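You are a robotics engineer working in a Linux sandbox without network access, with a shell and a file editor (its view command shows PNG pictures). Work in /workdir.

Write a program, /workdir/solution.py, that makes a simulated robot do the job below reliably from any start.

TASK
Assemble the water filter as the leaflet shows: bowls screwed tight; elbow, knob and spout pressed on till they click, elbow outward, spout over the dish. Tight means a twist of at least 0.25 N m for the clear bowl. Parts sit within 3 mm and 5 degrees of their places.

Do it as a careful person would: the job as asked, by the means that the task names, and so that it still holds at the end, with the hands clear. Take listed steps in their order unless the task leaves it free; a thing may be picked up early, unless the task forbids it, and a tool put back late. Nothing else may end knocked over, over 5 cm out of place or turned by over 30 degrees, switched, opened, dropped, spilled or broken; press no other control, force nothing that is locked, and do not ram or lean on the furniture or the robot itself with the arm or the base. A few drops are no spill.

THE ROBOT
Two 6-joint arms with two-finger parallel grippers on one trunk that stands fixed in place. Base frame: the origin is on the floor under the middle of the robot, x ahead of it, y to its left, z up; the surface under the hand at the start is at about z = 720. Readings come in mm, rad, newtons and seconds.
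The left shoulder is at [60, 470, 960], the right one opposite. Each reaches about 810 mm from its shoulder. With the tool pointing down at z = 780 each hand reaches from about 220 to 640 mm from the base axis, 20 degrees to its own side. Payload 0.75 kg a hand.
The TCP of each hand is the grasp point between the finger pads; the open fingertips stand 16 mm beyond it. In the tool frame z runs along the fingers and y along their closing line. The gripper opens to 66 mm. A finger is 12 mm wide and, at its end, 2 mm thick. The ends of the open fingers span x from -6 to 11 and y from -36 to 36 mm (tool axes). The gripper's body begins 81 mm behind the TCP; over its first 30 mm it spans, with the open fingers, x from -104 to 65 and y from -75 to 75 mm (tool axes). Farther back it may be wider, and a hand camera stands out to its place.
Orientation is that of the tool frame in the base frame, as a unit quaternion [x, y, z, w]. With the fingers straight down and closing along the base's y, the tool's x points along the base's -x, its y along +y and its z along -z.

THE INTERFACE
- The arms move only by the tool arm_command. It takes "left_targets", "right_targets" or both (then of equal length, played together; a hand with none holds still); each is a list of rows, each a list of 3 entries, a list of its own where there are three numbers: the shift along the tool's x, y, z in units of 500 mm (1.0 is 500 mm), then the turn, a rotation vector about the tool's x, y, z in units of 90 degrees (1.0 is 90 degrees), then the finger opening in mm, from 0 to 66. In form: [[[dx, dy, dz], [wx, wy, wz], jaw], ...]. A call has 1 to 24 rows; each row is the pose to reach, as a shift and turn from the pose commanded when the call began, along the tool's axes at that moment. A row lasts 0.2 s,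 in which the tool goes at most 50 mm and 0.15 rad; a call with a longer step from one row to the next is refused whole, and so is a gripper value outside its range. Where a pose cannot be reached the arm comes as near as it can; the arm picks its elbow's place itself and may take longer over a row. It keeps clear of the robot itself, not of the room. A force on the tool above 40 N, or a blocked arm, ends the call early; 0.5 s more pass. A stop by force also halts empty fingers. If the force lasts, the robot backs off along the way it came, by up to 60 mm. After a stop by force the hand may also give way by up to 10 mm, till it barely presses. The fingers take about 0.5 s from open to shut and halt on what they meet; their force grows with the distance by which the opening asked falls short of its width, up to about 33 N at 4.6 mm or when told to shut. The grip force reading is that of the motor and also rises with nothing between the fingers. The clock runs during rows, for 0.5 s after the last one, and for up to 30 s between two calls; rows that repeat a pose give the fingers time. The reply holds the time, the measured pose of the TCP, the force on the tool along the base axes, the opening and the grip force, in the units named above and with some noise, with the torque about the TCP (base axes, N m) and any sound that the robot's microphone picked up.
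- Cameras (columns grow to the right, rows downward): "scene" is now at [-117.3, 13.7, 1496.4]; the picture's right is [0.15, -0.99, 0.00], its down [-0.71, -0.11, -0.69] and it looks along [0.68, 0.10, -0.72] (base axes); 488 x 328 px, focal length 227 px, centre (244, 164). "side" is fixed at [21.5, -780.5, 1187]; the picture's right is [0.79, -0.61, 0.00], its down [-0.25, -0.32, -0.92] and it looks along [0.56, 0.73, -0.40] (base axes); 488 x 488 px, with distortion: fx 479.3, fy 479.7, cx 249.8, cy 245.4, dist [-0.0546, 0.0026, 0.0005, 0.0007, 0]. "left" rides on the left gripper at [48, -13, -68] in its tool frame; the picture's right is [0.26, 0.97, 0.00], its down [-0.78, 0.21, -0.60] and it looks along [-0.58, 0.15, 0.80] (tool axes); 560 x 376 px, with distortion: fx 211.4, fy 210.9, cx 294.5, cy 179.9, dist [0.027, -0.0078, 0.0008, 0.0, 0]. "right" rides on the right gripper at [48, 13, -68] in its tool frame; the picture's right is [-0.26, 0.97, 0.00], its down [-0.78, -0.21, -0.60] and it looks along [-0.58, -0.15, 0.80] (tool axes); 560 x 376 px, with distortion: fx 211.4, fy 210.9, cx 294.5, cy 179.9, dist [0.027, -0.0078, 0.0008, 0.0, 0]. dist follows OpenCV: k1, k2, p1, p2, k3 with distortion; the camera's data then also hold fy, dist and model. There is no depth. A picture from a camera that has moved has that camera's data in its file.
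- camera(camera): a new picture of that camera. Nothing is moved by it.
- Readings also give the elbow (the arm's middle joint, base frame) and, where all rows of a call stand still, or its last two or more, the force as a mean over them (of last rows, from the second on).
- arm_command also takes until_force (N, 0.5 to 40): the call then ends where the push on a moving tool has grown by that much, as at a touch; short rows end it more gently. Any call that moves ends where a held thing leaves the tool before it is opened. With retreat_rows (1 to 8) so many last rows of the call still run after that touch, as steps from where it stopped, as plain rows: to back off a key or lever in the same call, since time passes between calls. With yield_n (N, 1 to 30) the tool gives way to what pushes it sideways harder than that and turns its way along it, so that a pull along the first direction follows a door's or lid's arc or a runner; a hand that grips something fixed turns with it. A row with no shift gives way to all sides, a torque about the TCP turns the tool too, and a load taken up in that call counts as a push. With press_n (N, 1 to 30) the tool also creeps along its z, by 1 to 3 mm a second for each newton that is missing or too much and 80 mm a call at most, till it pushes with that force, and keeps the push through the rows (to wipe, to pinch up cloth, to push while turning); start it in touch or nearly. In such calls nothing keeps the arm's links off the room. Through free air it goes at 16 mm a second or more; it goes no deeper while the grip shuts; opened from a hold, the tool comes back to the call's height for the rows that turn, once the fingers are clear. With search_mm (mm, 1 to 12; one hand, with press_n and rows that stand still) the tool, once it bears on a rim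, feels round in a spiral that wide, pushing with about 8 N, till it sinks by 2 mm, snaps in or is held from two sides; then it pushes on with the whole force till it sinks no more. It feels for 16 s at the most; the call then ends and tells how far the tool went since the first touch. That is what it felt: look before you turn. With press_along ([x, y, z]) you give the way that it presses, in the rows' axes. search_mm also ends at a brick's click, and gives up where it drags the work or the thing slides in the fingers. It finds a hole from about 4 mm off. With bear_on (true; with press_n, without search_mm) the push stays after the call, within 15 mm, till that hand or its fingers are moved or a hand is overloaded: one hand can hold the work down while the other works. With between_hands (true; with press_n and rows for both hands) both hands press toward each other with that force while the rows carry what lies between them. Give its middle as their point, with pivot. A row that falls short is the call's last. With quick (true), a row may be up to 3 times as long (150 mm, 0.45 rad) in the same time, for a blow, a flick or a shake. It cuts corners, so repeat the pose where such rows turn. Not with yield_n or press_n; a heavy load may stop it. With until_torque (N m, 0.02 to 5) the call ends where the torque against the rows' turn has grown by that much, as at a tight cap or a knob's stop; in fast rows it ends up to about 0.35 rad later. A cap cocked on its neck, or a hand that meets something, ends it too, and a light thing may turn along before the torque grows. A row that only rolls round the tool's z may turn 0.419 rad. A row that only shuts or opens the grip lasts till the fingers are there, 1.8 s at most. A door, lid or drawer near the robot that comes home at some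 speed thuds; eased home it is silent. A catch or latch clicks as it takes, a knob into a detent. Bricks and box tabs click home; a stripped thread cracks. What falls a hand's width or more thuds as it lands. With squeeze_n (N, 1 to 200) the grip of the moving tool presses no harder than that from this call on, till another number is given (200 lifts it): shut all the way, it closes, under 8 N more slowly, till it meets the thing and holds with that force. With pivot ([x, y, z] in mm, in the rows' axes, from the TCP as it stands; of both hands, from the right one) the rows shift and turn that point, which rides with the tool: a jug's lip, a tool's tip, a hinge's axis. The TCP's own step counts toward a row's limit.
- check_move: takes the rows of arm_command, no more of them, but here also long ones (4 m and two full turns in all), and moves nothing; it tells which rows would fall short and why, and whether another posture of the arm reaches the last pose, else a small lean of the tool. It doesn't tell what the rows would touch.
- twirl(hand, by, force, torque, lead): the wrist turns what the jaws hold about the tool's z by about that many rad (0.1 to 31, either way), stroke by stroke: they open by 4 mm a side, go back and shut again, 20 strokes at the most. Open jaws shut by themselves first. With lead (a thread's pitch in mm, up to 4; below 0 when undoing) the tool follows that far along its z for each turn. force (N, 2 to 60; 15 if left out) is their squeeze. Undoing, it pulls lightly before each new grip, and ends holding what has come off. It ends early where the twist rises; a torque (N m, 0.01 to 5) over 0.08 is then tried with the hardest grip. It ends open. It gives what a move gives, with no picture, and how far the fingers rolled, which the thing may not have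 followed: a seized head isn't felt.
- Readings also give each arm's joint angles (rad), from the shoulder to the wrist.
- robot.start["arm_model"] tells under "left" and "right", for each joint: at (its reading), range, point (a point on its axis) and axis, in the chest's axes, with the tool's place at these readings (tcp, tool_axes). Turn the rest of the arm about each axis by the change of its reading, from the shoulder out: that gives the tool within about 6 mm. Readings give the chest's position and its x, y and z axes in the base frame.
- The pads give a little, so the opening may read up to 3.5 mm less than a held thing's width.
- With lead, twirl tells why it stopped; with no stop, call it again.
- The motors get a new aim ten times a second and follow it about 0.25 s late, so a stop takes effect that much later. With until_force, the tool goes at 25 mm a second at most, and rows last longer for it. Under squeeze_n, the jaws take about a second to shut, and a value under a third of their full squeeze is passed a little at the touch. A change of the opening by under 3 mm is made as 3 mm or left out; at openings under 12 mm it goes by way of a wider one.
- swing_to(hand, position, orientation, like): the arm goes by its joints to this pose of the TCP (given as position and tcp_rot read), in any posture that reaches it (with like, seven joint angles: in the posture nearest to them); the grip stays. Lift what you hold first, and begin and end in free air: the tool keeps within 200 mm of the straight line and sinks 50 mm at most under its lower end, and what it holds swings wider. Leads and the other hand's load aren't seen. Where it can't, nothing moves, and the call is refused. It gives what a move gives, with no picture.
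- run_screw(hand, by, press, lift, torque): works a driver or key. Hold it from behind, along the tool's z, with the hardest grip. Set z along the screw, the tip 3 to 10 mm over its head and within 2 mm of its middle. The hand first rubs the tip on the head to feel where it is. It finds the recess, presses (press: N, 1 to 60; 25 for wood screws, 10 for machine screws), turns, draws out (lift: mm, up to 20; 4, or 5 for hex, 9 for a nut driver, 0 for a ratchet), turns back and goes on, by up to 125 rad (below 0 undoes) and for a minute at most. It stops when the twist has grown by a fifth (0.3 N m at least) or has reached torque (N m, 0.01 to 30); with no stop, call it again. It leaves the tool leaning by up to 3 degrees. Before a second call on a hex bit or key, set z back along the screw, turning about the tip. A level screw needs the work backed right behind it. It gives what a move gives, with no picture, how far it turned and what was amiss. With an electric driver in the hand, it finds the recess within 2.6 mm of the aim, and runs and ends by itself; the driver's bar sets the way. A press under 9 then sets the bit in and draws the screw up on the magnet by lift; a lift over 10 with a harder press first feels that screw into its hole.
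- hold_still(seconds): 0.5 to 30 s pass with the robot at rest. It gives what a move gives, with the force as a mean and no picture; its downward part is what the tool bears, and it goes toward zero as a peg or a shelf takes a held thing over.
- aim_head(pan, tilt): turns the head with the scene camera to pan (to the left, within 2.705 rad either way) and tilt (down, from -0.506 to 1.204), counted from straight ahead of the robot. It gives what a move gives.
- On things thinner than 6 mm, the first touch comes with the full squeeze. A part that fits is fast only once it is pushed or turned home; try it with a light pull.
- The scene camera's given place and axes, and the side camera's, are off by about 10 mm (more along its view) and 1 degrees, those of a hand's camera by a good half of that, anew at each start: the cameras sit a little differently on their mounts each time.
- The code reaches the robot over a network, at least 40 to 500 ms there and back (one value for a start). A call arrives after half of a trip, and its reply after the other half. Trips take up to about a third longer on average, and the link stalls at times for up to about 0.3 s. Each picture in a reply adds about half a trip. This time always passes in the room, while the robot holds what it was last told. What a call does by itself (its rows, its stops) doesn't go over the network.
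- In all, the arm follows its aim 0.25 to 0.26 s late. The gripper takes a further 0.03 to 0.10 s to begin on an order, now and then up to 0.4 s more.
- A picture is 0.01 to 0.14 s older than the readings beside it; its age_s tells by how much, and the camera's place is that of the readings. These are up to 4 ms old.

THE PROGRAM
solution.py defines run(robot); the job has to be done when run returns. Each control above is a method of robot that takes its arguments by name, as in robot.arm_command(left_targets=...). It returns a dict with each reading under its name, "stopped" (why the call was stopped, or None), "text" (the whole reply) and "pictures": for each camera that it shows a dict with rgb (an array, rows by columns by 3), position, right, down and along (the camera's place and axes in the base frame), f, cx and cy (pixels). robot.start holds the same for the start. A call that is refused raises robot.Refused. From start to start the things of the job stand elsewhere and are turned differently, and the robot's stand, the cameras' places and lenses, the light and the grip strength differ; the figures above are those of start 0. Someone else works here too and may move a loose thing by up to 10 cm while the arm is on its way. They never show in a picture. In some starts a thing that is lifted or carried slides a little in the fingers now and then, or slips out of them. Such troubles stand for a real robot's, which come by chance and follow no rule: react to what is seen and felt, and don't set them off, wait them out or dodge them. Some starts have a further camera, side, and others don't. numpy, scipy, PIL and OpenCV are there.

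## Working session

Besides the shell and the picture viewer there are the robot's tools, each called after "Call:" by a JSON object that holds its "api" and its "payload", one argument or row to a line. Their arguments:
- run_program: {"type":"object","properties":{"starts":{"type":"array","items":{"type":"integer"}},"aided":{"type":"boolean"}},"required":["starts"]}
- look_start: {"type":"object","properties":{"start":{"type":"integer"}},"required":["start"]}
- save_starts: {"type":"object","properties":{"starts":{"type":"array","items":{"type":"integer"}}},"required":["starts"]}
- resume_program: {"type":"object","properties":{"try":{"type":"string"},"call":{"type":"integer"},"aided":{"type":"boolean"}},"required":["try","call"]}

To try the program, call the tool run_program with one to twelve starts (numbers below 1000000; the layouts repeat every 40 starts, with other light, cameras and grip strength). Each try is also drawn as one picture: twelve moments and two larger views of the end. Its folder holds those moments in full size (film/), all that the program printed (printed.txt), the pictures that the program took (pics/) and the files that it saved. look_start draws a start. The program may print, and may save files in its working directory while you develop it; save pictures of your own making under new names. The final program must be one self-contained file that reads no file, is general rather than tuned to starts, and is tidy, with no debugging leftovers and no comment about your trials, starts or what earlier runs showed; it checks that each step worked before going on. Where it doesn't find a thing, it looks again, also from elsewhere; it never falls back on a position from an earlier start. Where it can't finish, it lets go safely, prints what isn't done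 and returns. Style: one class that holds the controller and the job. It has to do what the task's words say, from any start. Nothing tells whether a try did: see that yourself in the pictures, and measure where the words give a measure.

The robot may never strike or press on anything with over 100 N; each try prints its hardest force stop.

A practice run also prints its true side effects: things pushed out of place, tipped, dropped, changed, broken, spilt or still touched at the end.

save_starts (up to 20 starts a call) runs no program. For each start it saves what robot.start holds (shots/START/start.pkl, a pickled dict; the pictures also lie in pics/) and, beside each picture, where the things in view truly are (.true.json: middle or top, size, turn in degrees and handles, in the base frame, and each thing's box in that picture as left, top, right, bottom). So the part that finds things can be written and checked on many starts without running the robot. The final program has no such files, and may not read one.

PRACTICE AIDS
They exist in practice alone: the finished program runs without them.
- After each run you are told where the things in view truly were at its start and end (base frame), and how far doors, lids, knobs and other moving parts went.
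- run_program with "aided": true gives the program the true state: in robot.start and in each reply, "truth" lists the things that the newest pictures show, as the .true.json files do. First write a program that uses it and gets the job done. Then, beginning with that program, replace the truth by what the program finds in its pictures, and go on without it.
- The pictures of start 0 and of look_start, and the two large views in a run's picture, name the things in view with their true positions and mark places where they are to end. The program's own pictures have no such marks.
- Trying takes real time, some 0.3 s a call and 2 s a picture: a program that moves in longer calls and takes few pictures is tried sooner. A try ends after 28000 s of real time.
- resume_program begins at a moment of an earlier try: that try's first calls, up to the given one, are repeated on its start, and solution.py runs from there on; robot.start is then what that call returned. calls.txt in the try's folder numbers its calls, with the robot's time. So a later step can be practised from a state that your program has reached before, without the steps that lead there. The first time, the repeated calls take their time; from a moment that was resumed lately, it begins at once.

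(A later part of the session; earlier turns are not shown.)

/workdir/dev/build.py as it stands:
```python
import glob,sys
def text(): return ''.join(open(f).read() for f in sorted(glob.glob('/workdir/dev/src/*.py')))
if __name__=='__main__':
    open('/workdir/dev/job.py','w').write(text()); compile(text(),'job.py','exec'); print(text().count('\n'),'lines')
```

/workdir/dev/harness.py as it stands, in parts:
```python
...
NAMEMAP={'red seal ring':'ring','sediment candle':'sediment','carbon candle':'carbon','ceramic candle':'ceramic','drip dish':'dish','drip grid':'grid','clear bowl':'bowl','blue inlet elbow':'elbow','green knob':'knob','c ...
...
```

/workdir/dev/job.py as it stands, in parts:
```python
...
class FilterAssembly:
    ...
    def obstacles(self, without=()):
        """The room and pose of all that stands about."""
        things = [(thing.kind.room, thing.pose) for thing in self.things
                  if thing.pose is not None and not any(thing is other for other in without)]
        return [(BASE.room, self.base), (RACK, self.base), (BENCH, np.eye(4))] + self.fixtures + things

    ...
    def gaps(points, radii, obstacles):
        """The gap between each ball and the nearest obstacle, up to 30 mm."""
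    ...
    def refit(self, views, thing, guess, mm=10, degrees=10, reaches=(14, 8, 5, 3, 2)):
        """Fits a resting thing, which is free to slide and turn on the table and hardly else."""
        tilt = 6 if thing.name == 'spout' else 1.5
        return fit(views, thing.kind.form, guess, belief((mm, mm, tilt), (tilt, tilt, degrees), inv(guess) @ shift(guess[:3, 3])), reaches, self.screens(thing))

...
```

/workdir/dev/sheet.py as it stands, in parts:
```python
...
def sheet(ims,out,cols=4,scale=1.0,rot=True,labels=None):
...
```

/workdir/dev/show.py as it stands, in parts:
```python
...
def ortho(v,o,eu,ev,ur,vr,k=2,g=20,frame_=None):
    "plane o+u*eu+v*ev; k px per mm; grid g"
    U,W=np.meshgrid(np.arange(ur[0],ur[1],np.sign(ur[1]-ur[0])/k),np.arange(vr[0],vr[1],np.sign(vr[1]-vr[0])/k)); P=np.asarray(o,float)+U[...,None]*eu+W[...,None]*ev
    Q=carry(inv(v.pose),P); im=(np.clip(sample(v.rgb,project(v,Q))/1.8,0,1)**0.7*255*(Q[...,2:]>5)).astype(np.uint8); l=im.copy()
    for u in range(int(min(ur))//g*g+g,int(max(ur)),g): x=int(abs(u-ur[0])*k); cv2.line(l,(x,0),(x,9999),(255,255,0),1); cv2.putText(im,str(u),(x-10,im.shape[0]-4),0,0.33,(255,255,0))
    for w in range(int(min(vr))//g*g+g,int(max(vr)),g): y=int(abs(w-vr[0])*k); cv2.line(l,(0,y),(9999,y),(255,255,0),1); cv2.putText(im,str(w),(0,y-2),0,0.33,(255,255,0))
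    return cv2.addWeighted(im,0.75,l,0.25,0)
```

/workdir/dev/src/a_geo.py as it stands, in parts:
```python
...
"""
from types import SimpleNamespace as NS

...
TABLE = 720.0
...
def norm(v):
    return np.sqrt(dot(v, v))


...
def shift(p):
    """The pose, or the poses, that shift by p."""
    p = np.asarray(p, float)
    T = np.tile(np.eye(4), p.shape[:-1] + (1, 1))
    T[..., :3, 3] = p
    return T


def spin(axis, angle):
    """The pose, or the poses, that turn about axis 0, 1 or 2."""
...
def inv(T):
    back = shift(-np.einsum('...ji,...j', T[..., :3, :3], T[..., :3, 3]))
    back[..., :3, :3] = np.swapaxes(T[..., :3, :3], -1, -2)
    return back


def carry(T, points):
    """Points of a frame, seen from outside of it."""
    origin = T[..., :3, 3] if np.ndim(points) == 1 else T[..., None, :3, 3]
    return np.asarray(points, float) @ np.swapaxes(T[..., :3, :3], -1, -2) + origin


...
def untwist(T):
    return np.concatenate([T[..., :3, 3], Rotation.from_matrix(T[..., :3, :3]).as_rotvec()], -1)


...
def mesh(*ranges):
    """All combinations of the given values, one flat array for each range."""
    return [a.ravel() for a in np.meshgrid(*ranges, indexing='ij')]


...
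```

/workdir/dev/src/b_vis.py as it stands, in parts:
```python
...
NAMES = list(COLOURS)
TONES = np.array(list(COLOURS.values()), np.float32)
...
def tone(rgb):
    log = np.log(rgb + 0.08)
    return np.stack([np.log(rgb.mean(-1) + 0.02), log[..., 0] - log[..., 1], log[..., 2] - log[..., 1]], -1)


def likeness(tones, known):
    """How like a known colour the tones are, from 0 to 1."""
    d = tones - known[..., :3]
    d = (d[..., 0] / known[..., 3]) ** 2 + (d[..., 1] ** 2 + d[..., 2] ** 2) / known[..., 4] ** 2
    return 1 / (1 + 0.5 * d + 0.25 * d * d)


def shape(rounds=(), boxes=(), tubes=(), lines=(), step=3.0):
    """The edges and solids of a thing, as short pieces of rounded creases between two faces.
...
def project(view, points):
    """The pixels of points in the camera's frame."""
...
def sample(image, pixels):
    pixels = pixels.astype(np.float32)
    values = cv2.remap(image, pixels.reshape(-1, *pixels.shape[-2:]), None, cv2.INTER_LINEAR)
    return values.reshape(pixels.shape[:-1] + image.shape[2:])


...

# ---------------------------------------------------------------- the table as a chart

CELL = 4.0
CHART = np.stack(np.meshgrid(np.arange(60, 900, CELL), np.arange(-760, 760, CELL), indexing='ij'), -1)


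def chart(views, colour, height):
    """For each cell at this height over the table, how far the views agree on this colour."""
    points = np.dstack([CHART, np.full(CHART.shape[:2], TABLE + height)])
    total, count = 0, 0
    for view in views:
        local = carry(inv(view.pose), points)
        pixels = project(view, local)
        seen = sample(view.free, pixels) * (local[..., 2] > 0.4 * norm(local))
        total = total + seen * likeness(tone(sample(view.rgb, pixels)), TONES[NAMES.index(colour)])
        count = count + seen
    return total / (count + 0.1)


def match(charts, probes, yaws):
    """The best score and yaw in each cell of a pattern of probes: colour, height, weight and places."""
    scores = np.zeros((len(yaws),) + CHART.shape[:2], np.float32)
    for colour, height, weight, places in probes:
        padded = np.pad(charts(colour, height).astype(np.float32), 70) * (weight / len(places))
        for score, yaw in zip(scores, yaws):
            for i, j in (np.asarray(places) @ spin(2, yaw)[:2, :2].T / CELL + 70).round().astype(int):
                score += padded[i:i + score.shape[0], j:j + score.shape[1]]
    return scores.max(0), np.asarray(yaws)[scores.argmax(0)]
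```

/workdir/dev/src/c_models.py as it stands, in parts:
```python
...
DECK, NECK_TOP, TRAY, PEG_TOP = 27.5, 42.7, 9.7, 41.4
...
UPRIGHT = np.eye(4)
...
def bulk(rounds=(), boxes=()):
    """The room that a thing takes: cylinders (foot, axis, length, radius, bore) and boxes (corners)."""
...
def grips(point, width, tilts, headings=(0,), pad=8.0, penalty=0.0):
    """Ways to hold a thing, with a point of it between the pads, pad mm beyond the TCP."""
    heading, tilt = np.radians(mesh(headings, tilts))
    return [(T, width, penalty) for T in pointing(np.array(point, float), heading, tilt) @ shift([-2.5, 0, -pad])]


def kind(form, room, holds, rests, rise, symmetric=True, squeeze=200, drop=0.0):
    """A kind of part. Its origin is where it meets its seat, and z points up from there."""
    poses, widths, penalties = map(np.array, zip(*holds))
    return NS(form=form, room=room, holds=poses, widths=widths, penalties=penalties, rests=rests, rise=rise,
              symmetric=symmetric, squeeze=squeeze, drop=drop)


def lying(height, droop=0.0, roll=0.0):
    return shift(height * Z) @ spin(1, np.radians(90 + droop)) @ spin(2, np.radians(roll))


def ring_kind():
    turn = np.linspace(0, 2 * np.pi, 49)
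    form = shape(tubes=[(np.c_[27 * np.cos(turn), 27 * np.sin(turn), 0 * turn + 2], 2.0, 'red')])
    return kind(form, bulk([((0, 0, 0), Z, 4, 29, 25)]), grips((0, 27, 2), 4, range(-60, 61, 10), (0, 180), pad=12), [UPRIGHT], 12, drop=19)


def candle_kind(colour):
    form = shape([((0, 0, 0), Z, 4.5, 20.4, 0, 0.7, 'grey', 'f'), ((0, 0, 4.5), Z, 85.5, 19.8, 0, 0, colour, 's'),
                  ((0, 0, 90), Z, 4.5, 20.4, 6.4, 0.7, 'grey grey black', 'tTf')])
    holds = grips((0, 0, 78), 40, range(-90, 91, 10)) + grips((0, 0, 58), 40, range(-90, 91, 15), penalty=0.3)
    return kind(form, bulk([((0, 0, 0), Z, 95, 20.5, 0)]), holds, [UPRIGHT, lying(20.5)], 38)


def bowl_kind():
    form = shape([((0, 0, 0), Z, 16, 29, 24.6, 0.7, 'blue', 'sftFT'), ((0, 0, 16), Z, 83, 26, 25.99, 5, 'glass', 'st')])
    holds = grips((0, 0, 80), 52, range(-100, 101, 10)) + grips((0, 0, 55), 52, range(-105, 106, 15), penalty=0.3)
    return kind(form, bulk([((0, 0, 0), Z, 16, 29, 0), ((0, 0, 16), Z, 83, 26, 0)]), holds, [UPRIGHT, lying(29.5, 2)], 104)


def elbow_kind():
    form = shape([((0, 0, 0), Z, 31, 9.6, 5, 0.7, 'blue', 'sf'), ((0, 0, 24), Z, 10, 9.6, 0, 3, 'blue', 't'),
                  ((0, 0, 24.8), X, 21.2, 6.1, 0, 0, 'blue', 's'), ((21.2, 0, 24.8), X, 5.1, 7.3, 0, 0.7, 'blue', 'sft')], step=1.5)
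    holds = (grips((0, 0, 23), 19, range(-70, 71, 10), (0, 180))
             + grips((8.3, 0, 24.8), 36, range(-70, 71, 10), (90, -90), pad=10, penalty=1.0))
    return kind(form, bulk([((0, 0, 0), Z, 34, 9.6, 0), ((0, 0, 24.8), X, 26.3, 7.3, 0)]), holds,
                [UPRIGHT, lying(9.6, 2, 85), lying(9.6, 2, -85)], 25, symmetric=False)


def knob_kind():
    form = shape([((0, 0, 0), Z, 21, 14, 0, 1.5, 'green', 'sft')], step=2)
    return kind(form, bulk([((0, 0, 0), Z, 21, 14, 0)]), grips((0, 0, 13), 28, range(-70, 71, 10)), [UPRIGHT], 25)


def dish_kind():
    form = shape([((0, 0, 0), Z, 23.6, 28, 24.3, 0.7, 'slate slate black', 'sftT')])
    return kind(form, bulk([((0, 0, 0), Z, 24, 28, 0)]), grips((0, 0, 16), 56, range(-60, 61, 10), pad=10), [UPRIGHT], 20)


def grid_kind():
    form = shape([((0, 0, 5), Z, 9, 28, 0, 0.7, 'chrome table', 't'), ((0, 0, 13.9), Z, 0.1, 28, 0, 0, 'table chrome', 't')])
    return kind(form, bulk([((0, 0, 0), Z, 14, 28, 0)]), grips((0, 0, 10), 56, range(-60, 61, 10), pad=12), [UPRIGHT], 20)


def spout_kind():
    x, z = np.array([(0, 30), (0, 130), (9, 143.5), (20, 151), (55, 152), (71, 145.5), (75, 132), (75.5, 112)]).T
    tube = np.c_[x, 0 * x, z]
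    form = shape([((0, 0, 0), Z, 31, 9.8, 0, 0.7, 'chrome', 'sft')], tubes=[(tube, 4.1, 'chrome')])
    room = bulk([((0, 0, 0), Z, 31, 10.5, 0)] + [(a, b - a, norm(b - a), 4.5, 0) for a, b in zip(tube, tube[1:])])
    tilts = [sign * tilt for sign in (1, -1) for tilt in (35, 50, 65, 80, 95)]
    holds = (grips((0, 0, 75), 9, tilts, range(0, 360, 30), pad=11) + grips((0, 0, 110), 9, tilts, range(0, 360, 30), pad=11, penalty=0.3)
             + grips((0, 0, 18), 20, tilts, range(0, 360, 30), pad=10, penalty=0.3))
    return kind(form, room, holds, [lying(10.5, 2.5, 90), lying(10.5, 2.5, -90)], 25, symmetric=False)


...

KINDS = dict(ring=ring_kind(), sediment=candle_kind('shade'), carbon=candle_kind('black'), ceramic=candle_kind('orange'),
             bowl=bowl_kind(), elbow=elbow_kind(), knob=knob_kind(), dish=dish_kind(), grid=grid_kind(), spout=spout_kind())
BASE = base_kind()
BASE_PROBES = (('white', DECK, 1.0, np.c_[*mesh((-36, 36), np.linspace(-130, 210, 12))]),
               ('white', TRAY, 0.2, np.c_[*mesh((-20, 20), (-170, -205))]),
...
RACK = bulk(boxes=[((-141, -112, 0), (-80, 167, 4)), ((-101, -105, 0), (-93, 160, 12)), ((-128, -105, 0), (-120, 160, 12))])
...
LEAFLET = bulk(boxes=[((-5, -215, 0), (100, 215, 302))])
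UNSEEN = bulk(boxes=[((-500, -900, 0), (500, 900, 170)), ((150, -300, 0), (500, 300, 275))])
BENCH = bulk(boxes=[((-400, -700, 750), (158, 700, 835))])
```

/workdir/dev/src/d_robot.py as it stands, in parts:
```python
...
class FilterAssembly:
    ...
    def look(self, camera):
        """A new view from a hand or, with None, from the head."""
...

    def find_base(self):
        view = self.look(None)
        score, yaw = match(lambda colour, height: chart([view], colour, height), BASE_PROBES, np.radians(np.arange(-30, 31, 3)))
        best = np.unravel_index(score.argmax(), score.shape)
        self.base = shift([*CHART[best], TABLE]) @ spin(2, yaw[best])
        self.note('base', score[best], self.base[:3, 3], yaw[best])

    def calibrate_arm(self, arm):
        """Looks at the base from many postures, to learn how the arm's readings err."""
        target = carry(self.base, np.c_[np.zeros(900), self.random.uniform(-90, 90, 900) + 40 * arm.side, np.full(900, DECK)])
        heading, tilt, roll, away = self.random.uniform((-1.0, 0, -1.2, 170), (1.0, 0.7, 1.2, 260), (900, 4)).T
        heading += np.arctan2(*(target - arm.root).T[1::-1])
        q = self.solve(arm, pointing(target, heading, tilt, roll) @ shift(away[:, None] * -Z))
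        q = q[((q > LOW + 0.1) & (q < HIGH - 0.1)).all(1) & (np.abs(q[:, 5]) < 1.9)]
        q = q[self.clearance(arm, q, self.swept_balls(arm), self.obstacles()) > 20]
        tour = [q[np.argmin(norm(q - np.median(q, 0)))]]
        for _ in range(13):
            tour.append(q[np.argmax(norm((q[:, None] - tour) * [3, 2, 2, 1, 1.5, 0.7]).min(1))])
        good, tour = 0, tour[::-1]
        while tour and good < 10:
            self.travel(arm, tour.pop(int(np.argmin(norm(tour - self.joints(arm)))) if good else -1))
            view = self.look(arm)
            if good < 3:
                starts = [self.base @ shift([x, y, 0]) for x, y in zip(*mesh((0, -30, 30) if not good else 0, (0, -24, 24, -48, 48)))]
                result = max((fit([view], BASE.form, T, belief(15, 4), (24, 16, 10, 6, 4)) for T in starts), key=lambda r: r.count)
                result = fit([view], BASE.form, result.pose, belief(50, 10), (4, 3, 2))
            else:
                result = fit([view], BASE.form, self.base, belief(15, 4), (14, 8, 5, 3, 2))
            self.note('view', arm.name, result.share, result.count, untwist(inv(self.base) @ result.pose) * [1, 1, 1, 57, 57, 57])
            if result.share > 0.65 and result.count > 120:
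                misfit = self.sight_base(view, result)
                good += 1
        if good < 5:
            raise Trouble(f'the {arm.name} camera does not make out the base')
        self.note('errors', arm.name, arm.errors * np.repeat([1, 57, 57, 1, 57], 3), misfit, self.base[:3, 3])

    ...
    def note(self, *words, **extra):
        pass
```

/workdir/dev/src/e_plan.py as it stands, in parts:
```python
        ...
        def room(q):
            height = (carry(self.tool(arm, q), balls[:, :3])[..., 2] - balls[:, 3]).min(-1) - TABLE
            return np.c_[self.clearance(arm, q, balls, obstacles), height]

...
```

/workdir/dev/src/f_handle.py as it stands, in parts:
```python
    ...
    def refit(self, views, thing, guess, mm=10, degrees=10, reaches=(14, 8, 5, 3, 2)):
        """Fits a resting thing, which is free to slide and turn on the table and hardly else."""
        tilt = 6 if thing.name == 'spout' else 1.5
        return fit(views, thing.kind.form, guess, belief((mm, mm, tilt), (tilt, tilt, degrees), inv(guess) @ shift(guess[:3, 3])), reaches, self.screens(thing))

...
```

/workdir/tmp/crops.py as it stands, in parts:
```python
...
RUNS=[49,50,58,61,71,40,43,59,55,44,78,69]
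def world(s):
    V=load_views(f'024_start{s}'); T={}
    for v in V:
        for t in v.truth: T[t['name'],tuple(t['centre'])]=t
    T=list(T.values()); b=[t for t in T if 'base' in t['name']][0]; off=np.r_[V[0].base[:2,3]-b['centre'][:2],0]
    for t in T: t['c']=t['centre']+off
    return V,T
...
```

View /workdir/tmp/s.png

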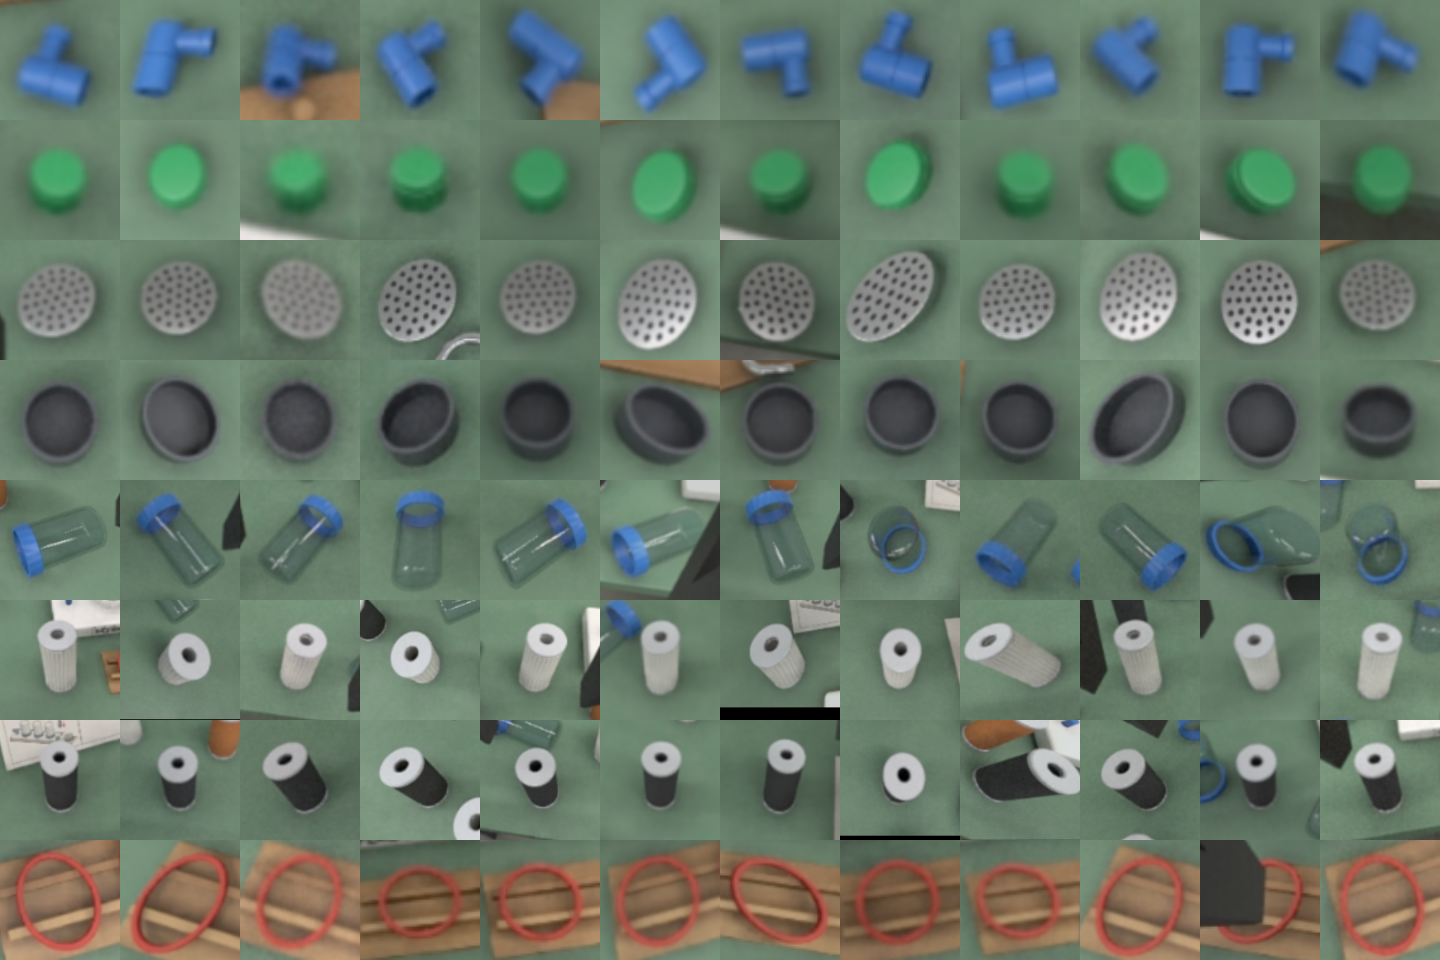

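```bash
cd /workdir; python3 - <<'E'
s=open('dev/src/b_vis.py').read()
i=s.index('# ---------------------------------------------------------------- the table as a chart')
s=s[:i]+'''# ---------------------------------------------------------------- the table as a chart

CELL = 4.0


def chart(views, low=(100, -720), high=(900, 680)):
    """Cells on the table, and for each how far the views agree on a colour at some height over it."""
    cells = np.stack(np.meshgrid(*map(np.arange, low, high, (CELL, CELL)), indexing='ij'), -1).astype(np.float32)

    @lru_cache(3)
    def layer(height):
        seen = []
        for view in views:
            local = carry(inv(view.pose), np.dstack([cells, np.full(cells.shape[:2], TABLE + height)])).astype(np.float32)
            pixels, far = project(view, local), norm(local)
            weight = sample(view.free, pixels) * (local[..., 2] > 0.45 * far) * (400 / np.maximum(far, 250)) ** 3
            seen.append((weight > 0.03, weight[weight > 0.03], tone(sample(view.rgb, pixels)[weight > 0.03])))
        return seen

    @lru_cache(None)
    def agreement(colour, height):
        total, count = np.zeros((2,) + cells.shape[:2], np.float32)
        for where, weight, tones in layer(height):
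            total[where] += weight * likeness(tones, TONES[NAMES.index(colour)])
            count[where] += weight
        return np.pad(total / (count + 0.02), 70)

    return NS(cells=cells, agreement=agreement)


def match(table, probes, rest, yaws, count):
    """The poses, with their scores, at which probes (colour, weight, points) find their colours best.

    Each eighth of a turn gives its own best places, so that a thing's look-alike turns are all tried.
    """
    rows, columns = table.cells.shape[:2]
    scores = np.zeros((len(yaws), rows, columns), np.float32)
    spots = [(2 * round(z / 2) if z < 12 else 6 * round(z / 6), x, y, colour, weight / len(points))
             for colour, weight, points in probes for x, y, z in carry(rest, points)]
    for height, x, y, colour, weight in sorted(spots):
        seen = weight * table.agreement(colour, max(height, 0))
        for score, (i, j) in zip(scores, (carry(spin(2, yaws), [x, y, 0])[:, :2] / CELL + 70).round().astype(int)):
            score += seen[i:i + rows, j:j + columns]
    found = []
    for sector in np.array_split(np.arange(len(yaws)), min(8, len(yaws))):
        score, yaw = scores[sector].max(0), yaws[sector][scores[sector].argmax(0)]
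        peaks = np.argwhere(score == cv2.dilate(score, np.ones((11, 11), np.uint8)))
        for i, j in peaks[np.argsort(-score[tuple(peaks.T)])[:count]]:
            found.append((score[i, j], shift([*table.cells[i, j], TABLE]) @ spin(2, yaw[i, j]) @ rest))
    return found


def best_of(found, count):
    return sorted(found, key=lambda entry: -entry[0])[:count]


def visibility(view, points):
    """The share of the points that lie in the free part of a view."""
    local = carry(inv(view.pose), points)
    return np.mean(sample(view.free, project(view, local)) * (local[:, 2] > 0.45 * norm(local)))
'''
open('dev/src/b_vis.py','w').write(s)
s=open('dev/src/a_geo.py').read()
s=s.replace("from types import","from functools import lru_cache\nfrom types import")
open('dev/src/a_geo.py','w').write(s)

s=open('dev/src/c_models.py').read()
i=s.index('def kind('); j=s.index('def lying')
s=s[:i]+'''def circle(radius, height, count=8):
    turn = np.linspace(0, 2 * np.pi, count, endpoint=False)
    return np.c_[radius * np.cos(turn), radius * np.sin(turn), np.full(count, height)]


def block(xs, ys, zs):
    return np.c_[tuple(mesh(xs, ys, zs))]


def kind(form, room, probes, holds, rests, rise, symmetric=True, squeeze=200, drop=0.0):
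    """A kind of part. Its origin is where it meets its seat, and z points up from there."""
    poses, widths, penalties = map(np.array, zip(*holds))
    return NS(form=form, room=room, probes=probes, holds=poses, widths=widths, penalties=penalties, rests=rests, rise=rise,
              symmetric=symmetric, squeeze=squeeze, drop=drop, middle=room.balls[:, :3].mean(0))


'''+s[j:]
s=s.replace('''    turn = np.linspace(0, 2 * np.pi, 49)
    form = shape(tubes=[(np.c_[27 * np.cos(turn), 27 * np.sin(turn), 0 * turn + 2], 2.0, 'red')])
    return kind(form, bulk([((0, 0, 0), Z, 4, 29, 25)]), grips((0, 27, 2), 4, range(-60, 61, 10), (0, 180), pad=12), [UPRIGHT], 12, drop=19)
''','''    form = shape(tubes=[(circle(27, 2, 48)[np.arange(-1, 48)], 2.0, 'red')])
    probes = ('red', 2, circle(27, 2, 24)), ('red', -1, circle(18, 2)), ('red', -1, circle(36, 2))
    holds = grips((0, 27, 2), 4, range(-60, 61, 10), (0, 180), pad=12)
    return kind(form, bulk([((0, 0, 0), Z, 4, 29, 25)]), probes, holds, [UPRIGHT, shift(12 * Z), shift(DECK * Z)], 12, drop=19)
''')
s=s.replace('''    return kind(form, bulk([((0, 0, 0), Z, 95, 20.5, 0)]), holds,''','''    probes = ((colour, 0.7, np.r_[circle(12, 12, 4), circle(12, 36, 4), circle(12, 60, 4)]), ('grey', 0.4, circle(14, 93, 6)),
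              (colour, -0.4, circle(34, 12)), ('grey', -0.3, circle(32, 93, 6)))
    return kind(form, bulk([((0, 0, 0), Z, 95, 20.5, 0)]), probes, holds,''')
s=s.replace('''    return kind(form, bulk([((0, 0, 0), Z, 16, 29, 0), ((0, 0, 16), Z, 83, 26, 0)]), holds,''','''    probes = (('blue', 1, circle(27, 8, 12)), ('glass', 0.4, np.r_[circle(14, 54, 4), circle(14, 84, 4)]),
              ('blue', -0.5, np.r_[circle(40, 8), circle(14, 54, 4)]))
    return kind(form, bulk([((0, 0, 0), Z, 16, 29, 0), ((0, 0, 16), Z, 83, 26, 0)]), probes, holds,''')
s=s.replace('''    return kind(form, bulk([((0, 0, 0), Z, 34, 9.6, 0), ((0, 0, 24.8), X, 26.3, 7.3, 0)]), holds,''','''    probes = (('blue', 0.6, block((-5, 5), 0, (4, 16, 29))), ('blue', 0.4, block((15, 22), 0, 25)),
              ('blue', -0.9, np.r_[block((-19, 22), 0, 4), block((-19, 36), 0, 25), block((0, 20), 0, 43), [(0, 0, -10)]]))
    return kind(form, bulk([((0, 0, 0), Z, 34, 9.6, 0), ((0, 0, 24.8), X, 26.3, 7.3, 0)]), probes, holds,''')
s=s.replace('''    return kind(form, bulk([((0, 0, 0), Z, 21, 14, 0)]), grips''','''    probes = ('green', 1, circle(8, 18)), ('green', -0.7, circle(24, 18))
    return kind(form, bulk([((0, 0, 0), Z, 21, 14, 0)]), probes, grips''')
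s=s.replace('''    return kind(form, bulk([((0, 0, 0), Z, 24, 28, 0)]), grips''','''    probes = ('slate', 1, np.r_[circle(22, 24, 12), circle(22, 6), circle(8, 6, 4)]), ('slate', -0.8, circle(37, 24, 12))
    return kind(form, bulk([((0, 0, 0), Z, 24, 28, 0)]), probes, grips''')
s=s.replace('''    return kind(form, bulk([((0, 0, 0), Z, 14, 28, 0)]), grips''','''    probes = ('grey', 1, np.r_[circle(23, 13, 12), circle(10, 13, 6)]), ('grey', -0.8, circle(35, 13, 12))
    return kind(form, bulk([((0, 0, 0), Z, 14, 28, 0)]), probes, grips''')
s=s.replace('''    return kind(form, room, holds, [lying(10.5, 2.5, 90), lying(10.5, 2.5, -90)], 25, symmetric=False)''','''    core = np.r_[block(0, 0, (8, 22, 45, 60, 75, 90, 105, 120)), tube[2:], [(37, 0, 152)]]
    beside = np.r_[block((-12, 12), 0, (45, 75, 105)), block(37, 0, (140, 164)), block((63, 88), 0, 120)]
    probes = ('chrome', 1, core), ('chrome', -0.8, beside)
    rests = [lying(height, droop, roll) for height, droop in ((11, 2.5), (11, -2), (17, 5), (10.5, -9)) for roll in (90, -90)]
    return kind(form, room, probes, holds, rests + [shift(5 * Z)], 25, symmetric=False)''')
i=s.index('BASE_PROBES ='); j=s.index('RACK =')
s=s[:i]+'''BASE.probes = (('white', 1.0, block((-36, 36), np.linspace(-130, 210, 12), DECK)), ('white', 0.2, block((-20, 20), (-170, -205), TRAY)),
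               ('table', 0.4, block((-90, 68), np.linspace(-130, 210, 8), DECK)), ('table', 0.3, block((-30, 0, 30), (-250, 244), DECK)))
'''+s[j:]
open('dev/src/c_models.py','w').write(s)

s=open('dev/src/d_robot.py').read()
i=s.index('    def find_base'); j=s.index('    def calibrate_arm')
s=s[:i]+'''    def find_base(self):
        yaws = np.radians(np.arange(-30, 31, 3))
        (score, self.base), = best_of(match(chart([self.look(None)]), BASE.probes, UPRIGHT, yaws, 1), 1)
        self.note('base', score, untwist(self.base))

'''+s[j:]
open('dev/src/d_robot.py','w').write(s)
open('dev/src/e_find.py','w').write('''
    # ------------------------------------------------------------ finding things

    @staticmethod
    def nearest_views(views, room, pose, count=4):
        """The views that show most of a thing, from closest by."""
        points = carry(pose, room.balls[:, :3])
        worth = [visibility(view, points) ** 2 / norm(view.pose[:3, 3] - points.mean(0)) for view in views]
        return [views[i] for i in np.argsort(worth)[::-1][:count] if worth[i] > 0] or views[:1]

    def candidates(self, thing, views, table, count):
        """Fits of a thing at its likeliest places, the best first."""
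        kind, found, results = thing.kind, [], []
        for rest in kind.rests:
            step = 360 if kind.symmetric and rest[2, 2] > 0.9 else 5 if thing.name == 'spout' else 15
            found += match(table, kind.probes, rest, np.radians(np.arange(0, 360, step)), count)
        for score, pose in best_of(found, 4 + 6 * count):
            if score > 0.12:
                result = self.refit(self.nearest_views(views, kind.room, pose), thing, pose, reaches=(7, 5, 3, 2, 2))
                result.probed = score
                result.worth = result.count / (result.count / max(result.share, 0.01) + 15) + 0.5 * score
                results.append(result)
        return sorted(results, key=lambda result: -result.worth)
''')
import os; os.rename('dev/src/e_plan.py','dev/src/f_plan.py'); os.rename('dev/src/f_handle.py','dev/src/g_handle.py')
E
python3 dev/build.py
cat > tmp/f1.py <<'E'
from crops import *
class Off(job.FilterAssembly):
    def __init__(s,V): s.base=V[0].base; s.things=[]; s.fixtures=[]; s.random=np.random.default_rng(0)
if __name__=='__main__':
  names=sys.argv[1].split(',')
  for s in RUNS:
    V,T=world(s); J=Off(V); t0=time.time(); tb=chart(V)
    for n in names:
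        th=NS(name=n,kind=KINDS[n],pose=None); tr=[t for t in T if NAMEMAP.get(t['name'])==n]
        R=J.candidates(th,V,tb,len(tr)); mid=dict(elbow=(8.3,0,17),spout=(35,0,78)).get(n,(0,0,tr[0]['size'][2]/2)); out=[]; used=[]
        for r in R:
            c=carry(r.pose,np.array(mid,float)); d=min(norm(c-t['c']) for t in tr)
            if any(norm(c-u)<6 and abs(untwist(inv(p)@r.pose)[3:5 if th.kind.symmetric else 6]).max()<.25 for u,p in used): continue
            used.append((c,r.pose)); out.append(f"{'*' if d<7 else ''}{r.worth:.2f}({r.probed:.2f},{r.share:.2f},{d:.0f})")
        print(s,n,' '.join(out[:len(tr)+2]),f'{time.time()-t0:.0f}s')
E
cd tmp; python3 f1.py spout,elbow
```

```text
1133 lines
49 spout 0.81(0.54,0.55,10) 0.78(0.57,0.51,69) 0.30(0.55,0.03,634) 4s
49 elbow *1.10(0.85,0.70,3) *0.92(0.80,0.54,1) *0.78(0.81,0.39,6) 6s
50 spout 0.55(0.59,0.26,398) 0.49(0.53,0.24,343) 0.33(0.56,0.05,453) 4s
50 elbow *1.13(0.76,0.77,2) *0.82(0.78,0.44,2) 0.78(0.75,0.42,8) 6s
58 spout *0.92(0.71,0.58,3) 0.51(0.62,0.22,383) 0.28(0.57,0.00,1107) 4s
58 elbow *1.05(0.76,0.69,4) 0.85(0.78,0.47,8) 0.83(0.78,0.46,9) 6s
61 spout *1.12(0.78,0.75,3) 0.60(0.49,0.37,70) 0.55(0.49,0.32,19) 4s
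61 elbow *1.21(0.87,0.80,1) *0.92(0.81,0.53,3) *0.87(0.79,0.49,7) 6s
71 spout *1.01(0.67,0.69,3) 0.56(0.63,0.25,1075) 0.47(0.60,0.17,1038) 4s
71 elbow *1.12(0.82,0.73,3) *0.91(0.81,0.53,5) *0.84(0.73,0.49,6) 6s
40 spout *1.13(0.63,0.83,2) 0.44(0.59,0.15,990) 0.32(0.58,0.03,968) 4s
40 elbow *1.12(0.80,0.74,2) 0.84(0.74,0.49,17) *0.81(0.74,0.46,3) 6s
43 spout *0.99(0.69,0.66,4) 0.53(0.55,0.26,414) 0.45(0.53,0.21,417) 4s
43 elbow *1.24(0.89,0.82,3) *0.90(0.81,0.51,4) *0.87(0.80,0.48,3) 6s
59 spout *0.96(0.63,0.66,7) 0.64(0.63,0.34,432) 0.55(0.58,0.27,1016) 4s
59 elbow *1.15(0.88,0.75,3) *0.88(0.87,0.47,4) 0.75(0.78,0.37,11) 6s
55 spout *1.19(0.74,0.84,3) 0.56(0.57,0.28,380) 0.31(0.54,0.04,450) 4s
55 elbow *1.22(0.82,0.84,2) *0.81(0.78,0.43,4) *0.81(0.75,0.44,3) 6s
44 spout *1.20(0.76,0.84,4) 0.29(0.58,0.00,1281) 0.29(0.58,0.00,1327) 4s
44 elbow *1.16(0.83,0.78,5) 0.89(0.81,0.50,9) 0.89(0.78,0.51,8) 6s
78 spout *0.97(0.66,0.66,3) 0.29(0.58,0.00,1287) 0.29(0.58,0.00,1302) 4s
78 elbow *1.25(0.89,0.85,1) *0.89(0.88,0.47,2) 0.72(0.84,0.32,14) 6s
69 spout *1.17(0.74,0.82,7) 0.35(0.55,0.08,406) 0.34(0.56,0.06,373) 4s
69 elbow *1.22(0.83,0.83,2) 0.91(0.76,0.55,18) *0.82(0.76,0.45,3) 6s
```

```bash
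cd /workdir; python3 - <<'E'
s=open('dev/src/b_vis.py').read()
s=s.replace('''        return np.pad(total / (count + 0.02), 70)

    return NS(cells=cells, agreement=agreement)
''','''        return np.pad(total / (count + 0.02), MARGIN)

    return NS(cells=cells, agreement=agreement, top=np.ones(cells.shape[:2], np.uint8))


def table_top(table):
    """The outline of the green table top on a chart."""
    green = table.agreement('table', 0)[MARGIN:-MARGIN, MARGIN:-MARGIN] > 0.45
    green = cv2.morphologyEx(green.astype(np.uint8), cv2.MORPH_OPEN, np.ones((9, 9), np.uint8))
    return cv2.convexHull(table.cells[green > 0])
''')
s=s.replace("CELL = 4.0\n","CELL, MARGIN = 4.0, 70\n").replace("/ CELL + 70)","/ CELL + MARGIN)")
s=s.replace("def chart(views, low=(100, -720), high=(900, 680)):","def chart(views, low=(100, -760), high=(940, 720)):").replace(", top=np.ones(cells.shape[:2], np.uint8))",")")
open('dev/src/b_vis.py','w').write(s)
s=open('dev/src/c_models.py').read()
i=s.index('RACK ='); j=s.index('UNSEEN =')
s=s[:i]+s[j:]
s=s.replace('''KINDS = dict(''','''def fixture(form, room, probes, rest=UPRIGHT):
    return NS(form=form, room=room, probes=probes, rests=[rest], symmetric=False, middle=room.balls[:, :3].mean(0))


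def rack_kind():
    plate = (-30.5, -138, 0), (30.5, 138, 4)
    probes = ('wood', 1, block((-24, 0, 24), np.linspace(-130, 130, 9), 4)), ('wood', -0.8, np.r_[block((-39, 39), (-110, 0, 110), 4), block((-15, 15), (-147, 147), 4)])
    return fixture(shape(boxes=[(*plate, 0.5, 'wood')]), bulk(boxes=[plate] + [((x - 4, -133, 0), (x + 4, 133, 12)) for x in (-13.5, 13.5)]), probes)


def stand_kind():
    plate, post = ((-29, -90, 0), (29, 90, 5)), ((-14, -78, 0), Z, 112)
    probes = (('wood', 0.6, block((-22, 22), np.linspace(-82, 82, 6), 4)), ('wood', 0.4, block(-14, -78, (36, 60, 84, 102))),
              ('wood', -0.8, np.r_[block((-38, 38), (-60, 0, 60), 4), block((-15, 15), (-99, 99), 4)]))
    room = bulk([(*post, 10, 0), ((8, -5, 0), Z, 19, 6.5, 0), ((8, 54, 0), Z, 19, 4.5, 0)], [plate])
    return fixture(shape([(*post, 9, 0, 1, 'wood', 'st')], [(*plate, 0.5, 'wood')]), room, probes)


def leaflet_kind():
    lines = [(-205 * Y, 205 * Y, -Z, 80, 'grey')] + [(210 * out + 5 * Z, 210 * out + 120 * Z, out, 30, 'grey') for out in (Y, -Y)]
    probes = (('grey', 1, block(0, np.linspace(-200, 200, 11), (13, 40, 101))), ('table', 0.5, block(-9, np.linspace(-200, 200, 11), -4)),
              ('table', 0.5, block(0, (-221, 221), (13, 40))))
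    return fixture(shape(lines=lines), bulk(boxes=[((-4, -214, 0), (100, 214, 301))]), probes, spin(1, np.radians(27)))


KINDS = dict(leaflet=leaflet_kind(), rack=rack_kind(), stand=stand_kind(),
             ''')
open('dev/src/c_models.py','w').write(s)
open('dev/src/e_find.py','w').write('''
    # ------------------------------------------------------------ finding things

    @staticmethod
    def nearest_views(views, room, pose, count=4):
        """The views that show most of a thing, from closest by."""
        points = carry(pose, room.balls[:, :3])
        worth = [visibility(view, points) ** 2 / norm(view.pose[:3, 3] - points.mean(0)) for view in views]
        return [views[i] for i in np.argsort(worth)[::-1][:count] if worth[i] > 0] or views[:1]

    def may_rest(self, thing, pose, slack):
        """Whether this place is on the table and not taken by anything else."""
        balls, middle = thing.kind.room.balls, carry(pose, thing.kind.middle)
        twins = [carry(other.pose, other.kind.middle) - middle for other in self.things
                 if other is not thing and other.name == thing.name and other.pose is not None]
        return (cv2.pointPolygonTest(self.table, tuple(middle[:2]), True) > -slack and all(norm(twin) > 25 for twin in twins)
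                and (thing.name == 'leaflet' or self.gaps(carry(pose, balls[:, :3]), balls[:, 3], self.obstacles([thing])).min() > -slack))

    def candidates(self, thing, views, table, count):
        """Fits of a thing at its likeliest places, the best first."""
        kind, found, results = thing.kind, [], []
        for rest in kind.rests:
            step = 360 if kind.symmetric and rest[2, 2] > 0.9 else 4 if np.ptp(kind.room.balls[:, :3]) > 130 else 15
            spots = match(table, kind.probes, rest, np.radians(np.arange(0, 360, step)), 3 + count)
            found += best_of([(score, pose) for score, pose in best_of(spots, 24) if score > 0.15 and self.may_rest(thing, pose, 18)], 2 + 4 * count)
        for score, pose in best_of(found, 6 + 6 * count):
            near = self.nearest_views(views, kind.room, pose)
            result = self.refit(near, thing, pose, reaches=(7, 5, 3, 2))
            result = self.refit(near, thing, result.pose, reaches=(4, 3, 2))
            result.probed = score
            result.worth = result.count / (result.count / max(result.share, 0.01) + 15) + 0.5 * score
            results.append(result)
        return sorted(results, key=lambda result: -result.worth)

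    def locate(self, things, views, table):
        """Seeks these things on a chart of the views. Those not found are left without a pose."""
        for thing in things:
            thing.pose = None
        for name in KINDS:
            wanted = [thing for thing in things if thing.name == name]
            for result in self.candidates(wanted[0], views, table, len(wanted)) if wanted else ():
                if wanted and result.share > 0.42 and result.worth > 0.68 and self.may_rest(wanted[0], result.pose, 8):
                    self.note('found', name, result.worth, result.probed, result.share, untwist(result.pose))
                    wanted.pop(0).pose = result.pose
''')
s=open('dev/src/f_plan.py').read()
s=s.replace("[(BASE.room, self.base), (RACK, self.base), (BENCH, np.eye(4))]","[(BASE.room, self.base), (BENCH, np.eye(4))]")
open('dev/src/f_plan.py','w').write(s)
s=open('dev/src/g_handle.py').read()
s=s.replace("""        tilt = 6 if thing.name == 'spout' else 1.5
""","""        tilt = dict(spout=6, elbow=5).get(thing.name, 1.5)
""")
open('dev/src/g_handle.py','w').write(s)
E
python3 dev/build.py
cat > tmp/f2.py <<'E'
from f1 import *
from multiprocessing import Pool
def one(s):
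    V,T=world(s); J=Off(V); t0=time.time(); tb=chart(V); J.table=table_top(tb); log={}
    J.note=lambda *w,**k: log.setdefault(w[1],[]).append(w[2:5])
    J.things=[NS(name=n,kind=KINDS[n],pose=None,done=False) for n in list(KINDS)+['ring','bowl']*2]
    J.locate(J.things,V,tb); out=f'{s} {time.time()-t0:.0f}s table {np.r_[J.table[:,0].min(0),J.table[:,0].max(0)]-np.tile(J.base[:2,3],2)}'
    for th in J.things:
        n=th.name
        if th.pose is None: out+=f' | {n} MISSING'; continue
        w=log[n].pop(0); tr=[t for t in T if NAMEMAP.get(t['name'],t['name'])==n]
        if not tr: out+=f' | {n} {w[2]:.2f} {untwist(inv(J.base)@th.pose)[[0,1,2,5]]*[1,1,1,57]}'; continue
        mid=dict(elbow=(8.3,0,17),spout=(35,0,78),leaflet=(25,0,162)).get(n,(0,0,tr[0]['size'][2]/2)); d=min((carry(th.pose,np.array(mid,float))-t['c'] for t in tr),key=norm)
        if norm(d)>5 or w[0]<0.9 or n=='leaflet': out+=f' | {n} {w[0]:.2f},{w[1]:.2f},{w[2]:.2f} {d.round()}'
    pickle.dump(([(t.name,t.pose) for t in J.things],J.table),open(f'/workdir/tmp/found{s}.pkl','wb'))
    return out
if __name__=='__main__':
    np.set_printoptions(precision=0)
    for o in Pool(2).imap(one,[int(a) for a in sys.argv[1:]] or RUNS): print(o)
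E
cd tmp; python3 f2.py
```

```text
1184 lines
49 23s table [-192. -680.  464.  676.] | leaflet 1.61,1.57,0.86 [ 0. -1.  1.] | rack 0.60 [  94. -375.    2.    0.] | stand MISSING | sediment MISSING | dish 0.83,0.67,0.51 [-2.  2. -3.] | grid 0.85,0.76,0.49 [-1.  1. -1.]
50 23s table [-187. -678.  501.  678.] | leaflet 1.70,1.60,0.93 [2. 1. 2.] | rack MISSING | stand 0.77 [  96. -325.    3.   -0.] | dish 0.88,0.62,0.59 [ 1.  1. -2.] | grid 0.84,0.75,0.48 [ 1.  1. -1.] | spout MISSING
58 22s table [-188. -612.  460.  676.] | leaflet 1.78,1.65,0.99 [ 4.  1. -1.] | rack 0.60 [  95. -374.    1.    0.] | stand MISSING | dish 0.86,0.70,0.52 [-1.  3. -2.] | grid 0.85,0.77,0.49 [-0. -0. -1.] | spout 0.97,0.70,0.63 [ 4. -0. -3.]
61 22s table [-190. -680.  462.  664.] | leaflet 1.64,1.59,0.88 [0. 2. 2.] | rack 0.51 [  95. -376.    2.    0.] | stand MISSING | grid 0.84,0.71,0.50 [ 1.  0. -3.]
71 23s table [-188. -680.  512.  676.] | leaflet 1.69,1.57,0.94 [-0.  2.  2.] | rack 0.47 [  97. -373.    0.    0.] | stand MISSING | sediment MISSING | grid 0.80,0.69,0.47 [ 2. -0. -3.]
40 23s table [-193. -682.  415.  674.] | leaflet 1.71,1.68,0.91 [-2. -4.  3.] | rack 0.56 [-110.   52.    0.    0.] | stand 0.70 [  96. -328.    2.   -0.] | dish 0.88,0.65,0.57 [-3.  0. -1.] | grid 0.81,0.78,0.44 [-1.  1. -2.]
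43 23s table [-192. -680.  512.  676.] | leaflet 1.69,1.49,0.98 [ 1. -1.  1.] | rack 0.58 [-111.   54.    1.  178.] | stand 0.77 [  96. -326.    2.   -1.] | grid 0.81,0.67,0.49 [-2.  2. -1.]
59 22s table [-184. -682.  520.  662.] | leaflet 1.73,1.66,0.93 [1. 3. 2.] | rack 0.65 [-109.   27.   -0.    0.] | stand 0.76 [  97. -327.    4.   -0.] | elbow 1.17,0.88,0.77 [ 3. -2. -4.] | dish 0.83,0.66,0.51 [ 4. -0. -1.] | grid 0.85,0.75,0.49 [3. 2. 1.] | spout 1.02,0.64,0.72 [ 7. -1.  1.]
55 22s table [-187. -679.  509.  673.] | leaflet MISSING | rack 0.61 [-112.   54.    3.    0.] | stand 0.82 [  97. -326.    1.   -0.] | grid 0.87,0.79,0.50 [-2.  2. -2.]
44 22s table [-195. -618.  465.  682.] | leaflet 1.63,1.58,0.87 [2. 5. 1.] | rack 0.65 [  95. -375.    2. -179.] | stand MISSING | dish 0.82,0.65,0.51 [ 1. -0. -3.] | grid 0.87,0.78,0.50 [ 3. -1. -1.]
78 22s table [-186. -610.  506.  678.] | leaflet 1.77,1.67,0.97 [ 5. -1. -1.] | rack 0.65 [  95. -374.    2.    0.] | stand MISSING | grid 0.86,0.76,0.50 [-0.  1. -0.] | bowl 0.85,0.79,0.47 [ 4. -2. -1.]
69 23s table [-197. -679.  467.  673.] | leaflet 1.65,1.57,0.89 [-1.  4.  2.] | rack 0.59 [-111.   51.    2.    1.] | stand 0.79 [  96. -326.    2.   -0.] | sediment 0.99,0.55,0.73 [-7.  2. -2.] | bowl 1.23,0.88,0.80 [-5.  3. -2.] | grid 0.82,0.69,0.49 [ 3.  1. -1.] | spout 1.17,0.68,0.85 [ 7.  1. -6.] | bowl 1.22,1.00,0.73 [-6.  0. -1.] | bowl 0.91,0.75,0.54 [-7.  4.  1.]
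```

```bash
cd /workdir/tmp; cat > f3.py <<'E'
from f1 import *
I=[]
for s in (49,43,59,78):
    V,T=world(s); B=V[0].base
    v=max(V,key=lambda v:visibility(v,carry(B,block((-140,-80),(-150,0,100,220),0)))/norm(v.pose[:3,3]-carry(B,[-110,40,0]))**.3)
    I.append(ortho(v,B[:3,3]+4*Z,B[:3,1],B[:3,0],(260,-180),(-50,-210),k=1.6))
sheet(I,'/workdir/tmp/s.png',cols=2,scale=1,rot=False,labels=['']*len(I))
for s,n in((49,'sediment'),(71,'sediment'),(55,'leaflet'),(50,'spout')):
    V,T=world(s); J=Off(V); tb=chart(V); J.table=table_top(tb); th=NS(name=n,kind=KINDS[n],pose=None)
    print(s,n,[t['c'] for t in T if n in t['name']])
    for r in J.candidates(th,V,tb,1)[:3]: print('  ',round(r.worth,2),round(r.probed,2),round(r.share,2),untwist(r.pose))
    for sc,p in best_of(match(tb,th.kind.probes,th.kind.rests[-1 if n=='spout' else 0],np.radians(np.arange(0,360,4 if n!='sediment' else 360)),4),3): print('    p',round(sc,2),untwist(p),J.may_rest(th,p,18))
E
python3 f3.py
```

```text
49 sediment [array([358.97, 170.66, 767.  ])]
   0.71 0.67 0.39 [ 843.73 -737.28  739.89    0.      1.58   -0.  ]
   0.65 0.64 0.34 [ 843.68 -732.28  740.54    0.05    1.58   -0.04]
   0.56 0.57 0.28 [ 918.26 -734.99  740.01    2.22    0.02   -2.2 ]
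    p 0.61 [ 916. -740.  720.    0.    0.    0.] True
    p 0.6 [916. 704. 720.   0.   0.   0.] False
    p 0.59 [144. 628. 720.   0.   0.   0.] False
71 sediment [array([362.93, 289.73, 767.  ])]
   0.7 0.69 0.37 [623.22 691.14 739.69  -0.     1.59   0.  ]
   0.65 0.62 0.35 [935.11 464.74 740.35  -1.21   1.22   1.2 ]
   0.64 0.62 0.34 [935.15 497.07 740.4   -1.22   1.21   1.21]
    p 0.69 [640. 696. 720.   0.   0.   0.] True
    p 0.59 [ 924. -544.  720.    0.    0.    0.] True
    p 0.59 [ 192. -372.  720.    0.    0.    0.] False
55 leaflet [array([595.79, -62.09, 853.  ])]
   1.01 1.51 0.28 [387.5  -34.47 719.89   0.01   0.47  -0.03]
   0.98 1.48 0.26 [386.03 -34.83 720.43  -0.01   0.47  -0.06]
   0.84 1.35 0.17 [ 549.41 -271.11  720.07   -0.35    0.38    1.5 ]
    p 1.51 [376.   -28.   720.     0.     0.47   0.  ] True
    p 1.48 [372.   -24.   720.     0.02   0.47  -0.07] True
    p 1.4 [ 380.   -152.    720.     -0.02    0.47    0.07] True
50 spout [array([ 529.96, -411.86,  806.  ])]
   0.63 0.6 0.33 [937.84 485.95 737.32  -0.04   2.27   2.06]
   0.63 0.58 0.34 [945.27 487.08 732.22  -0.1    2.25   2.12]
   0.57 0.57 0.3 [ 938.04 -600.04  737.31   -0.14    2.3    -2.02]
    p 0.57 [928.   712.   725.     0.     0.     2.58] False
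    p 0.57 [928.   712.   725.     0.     0.    -0.56] False
    p 0.57 [932.   708.   725.     0.     0.     2.09] False
```

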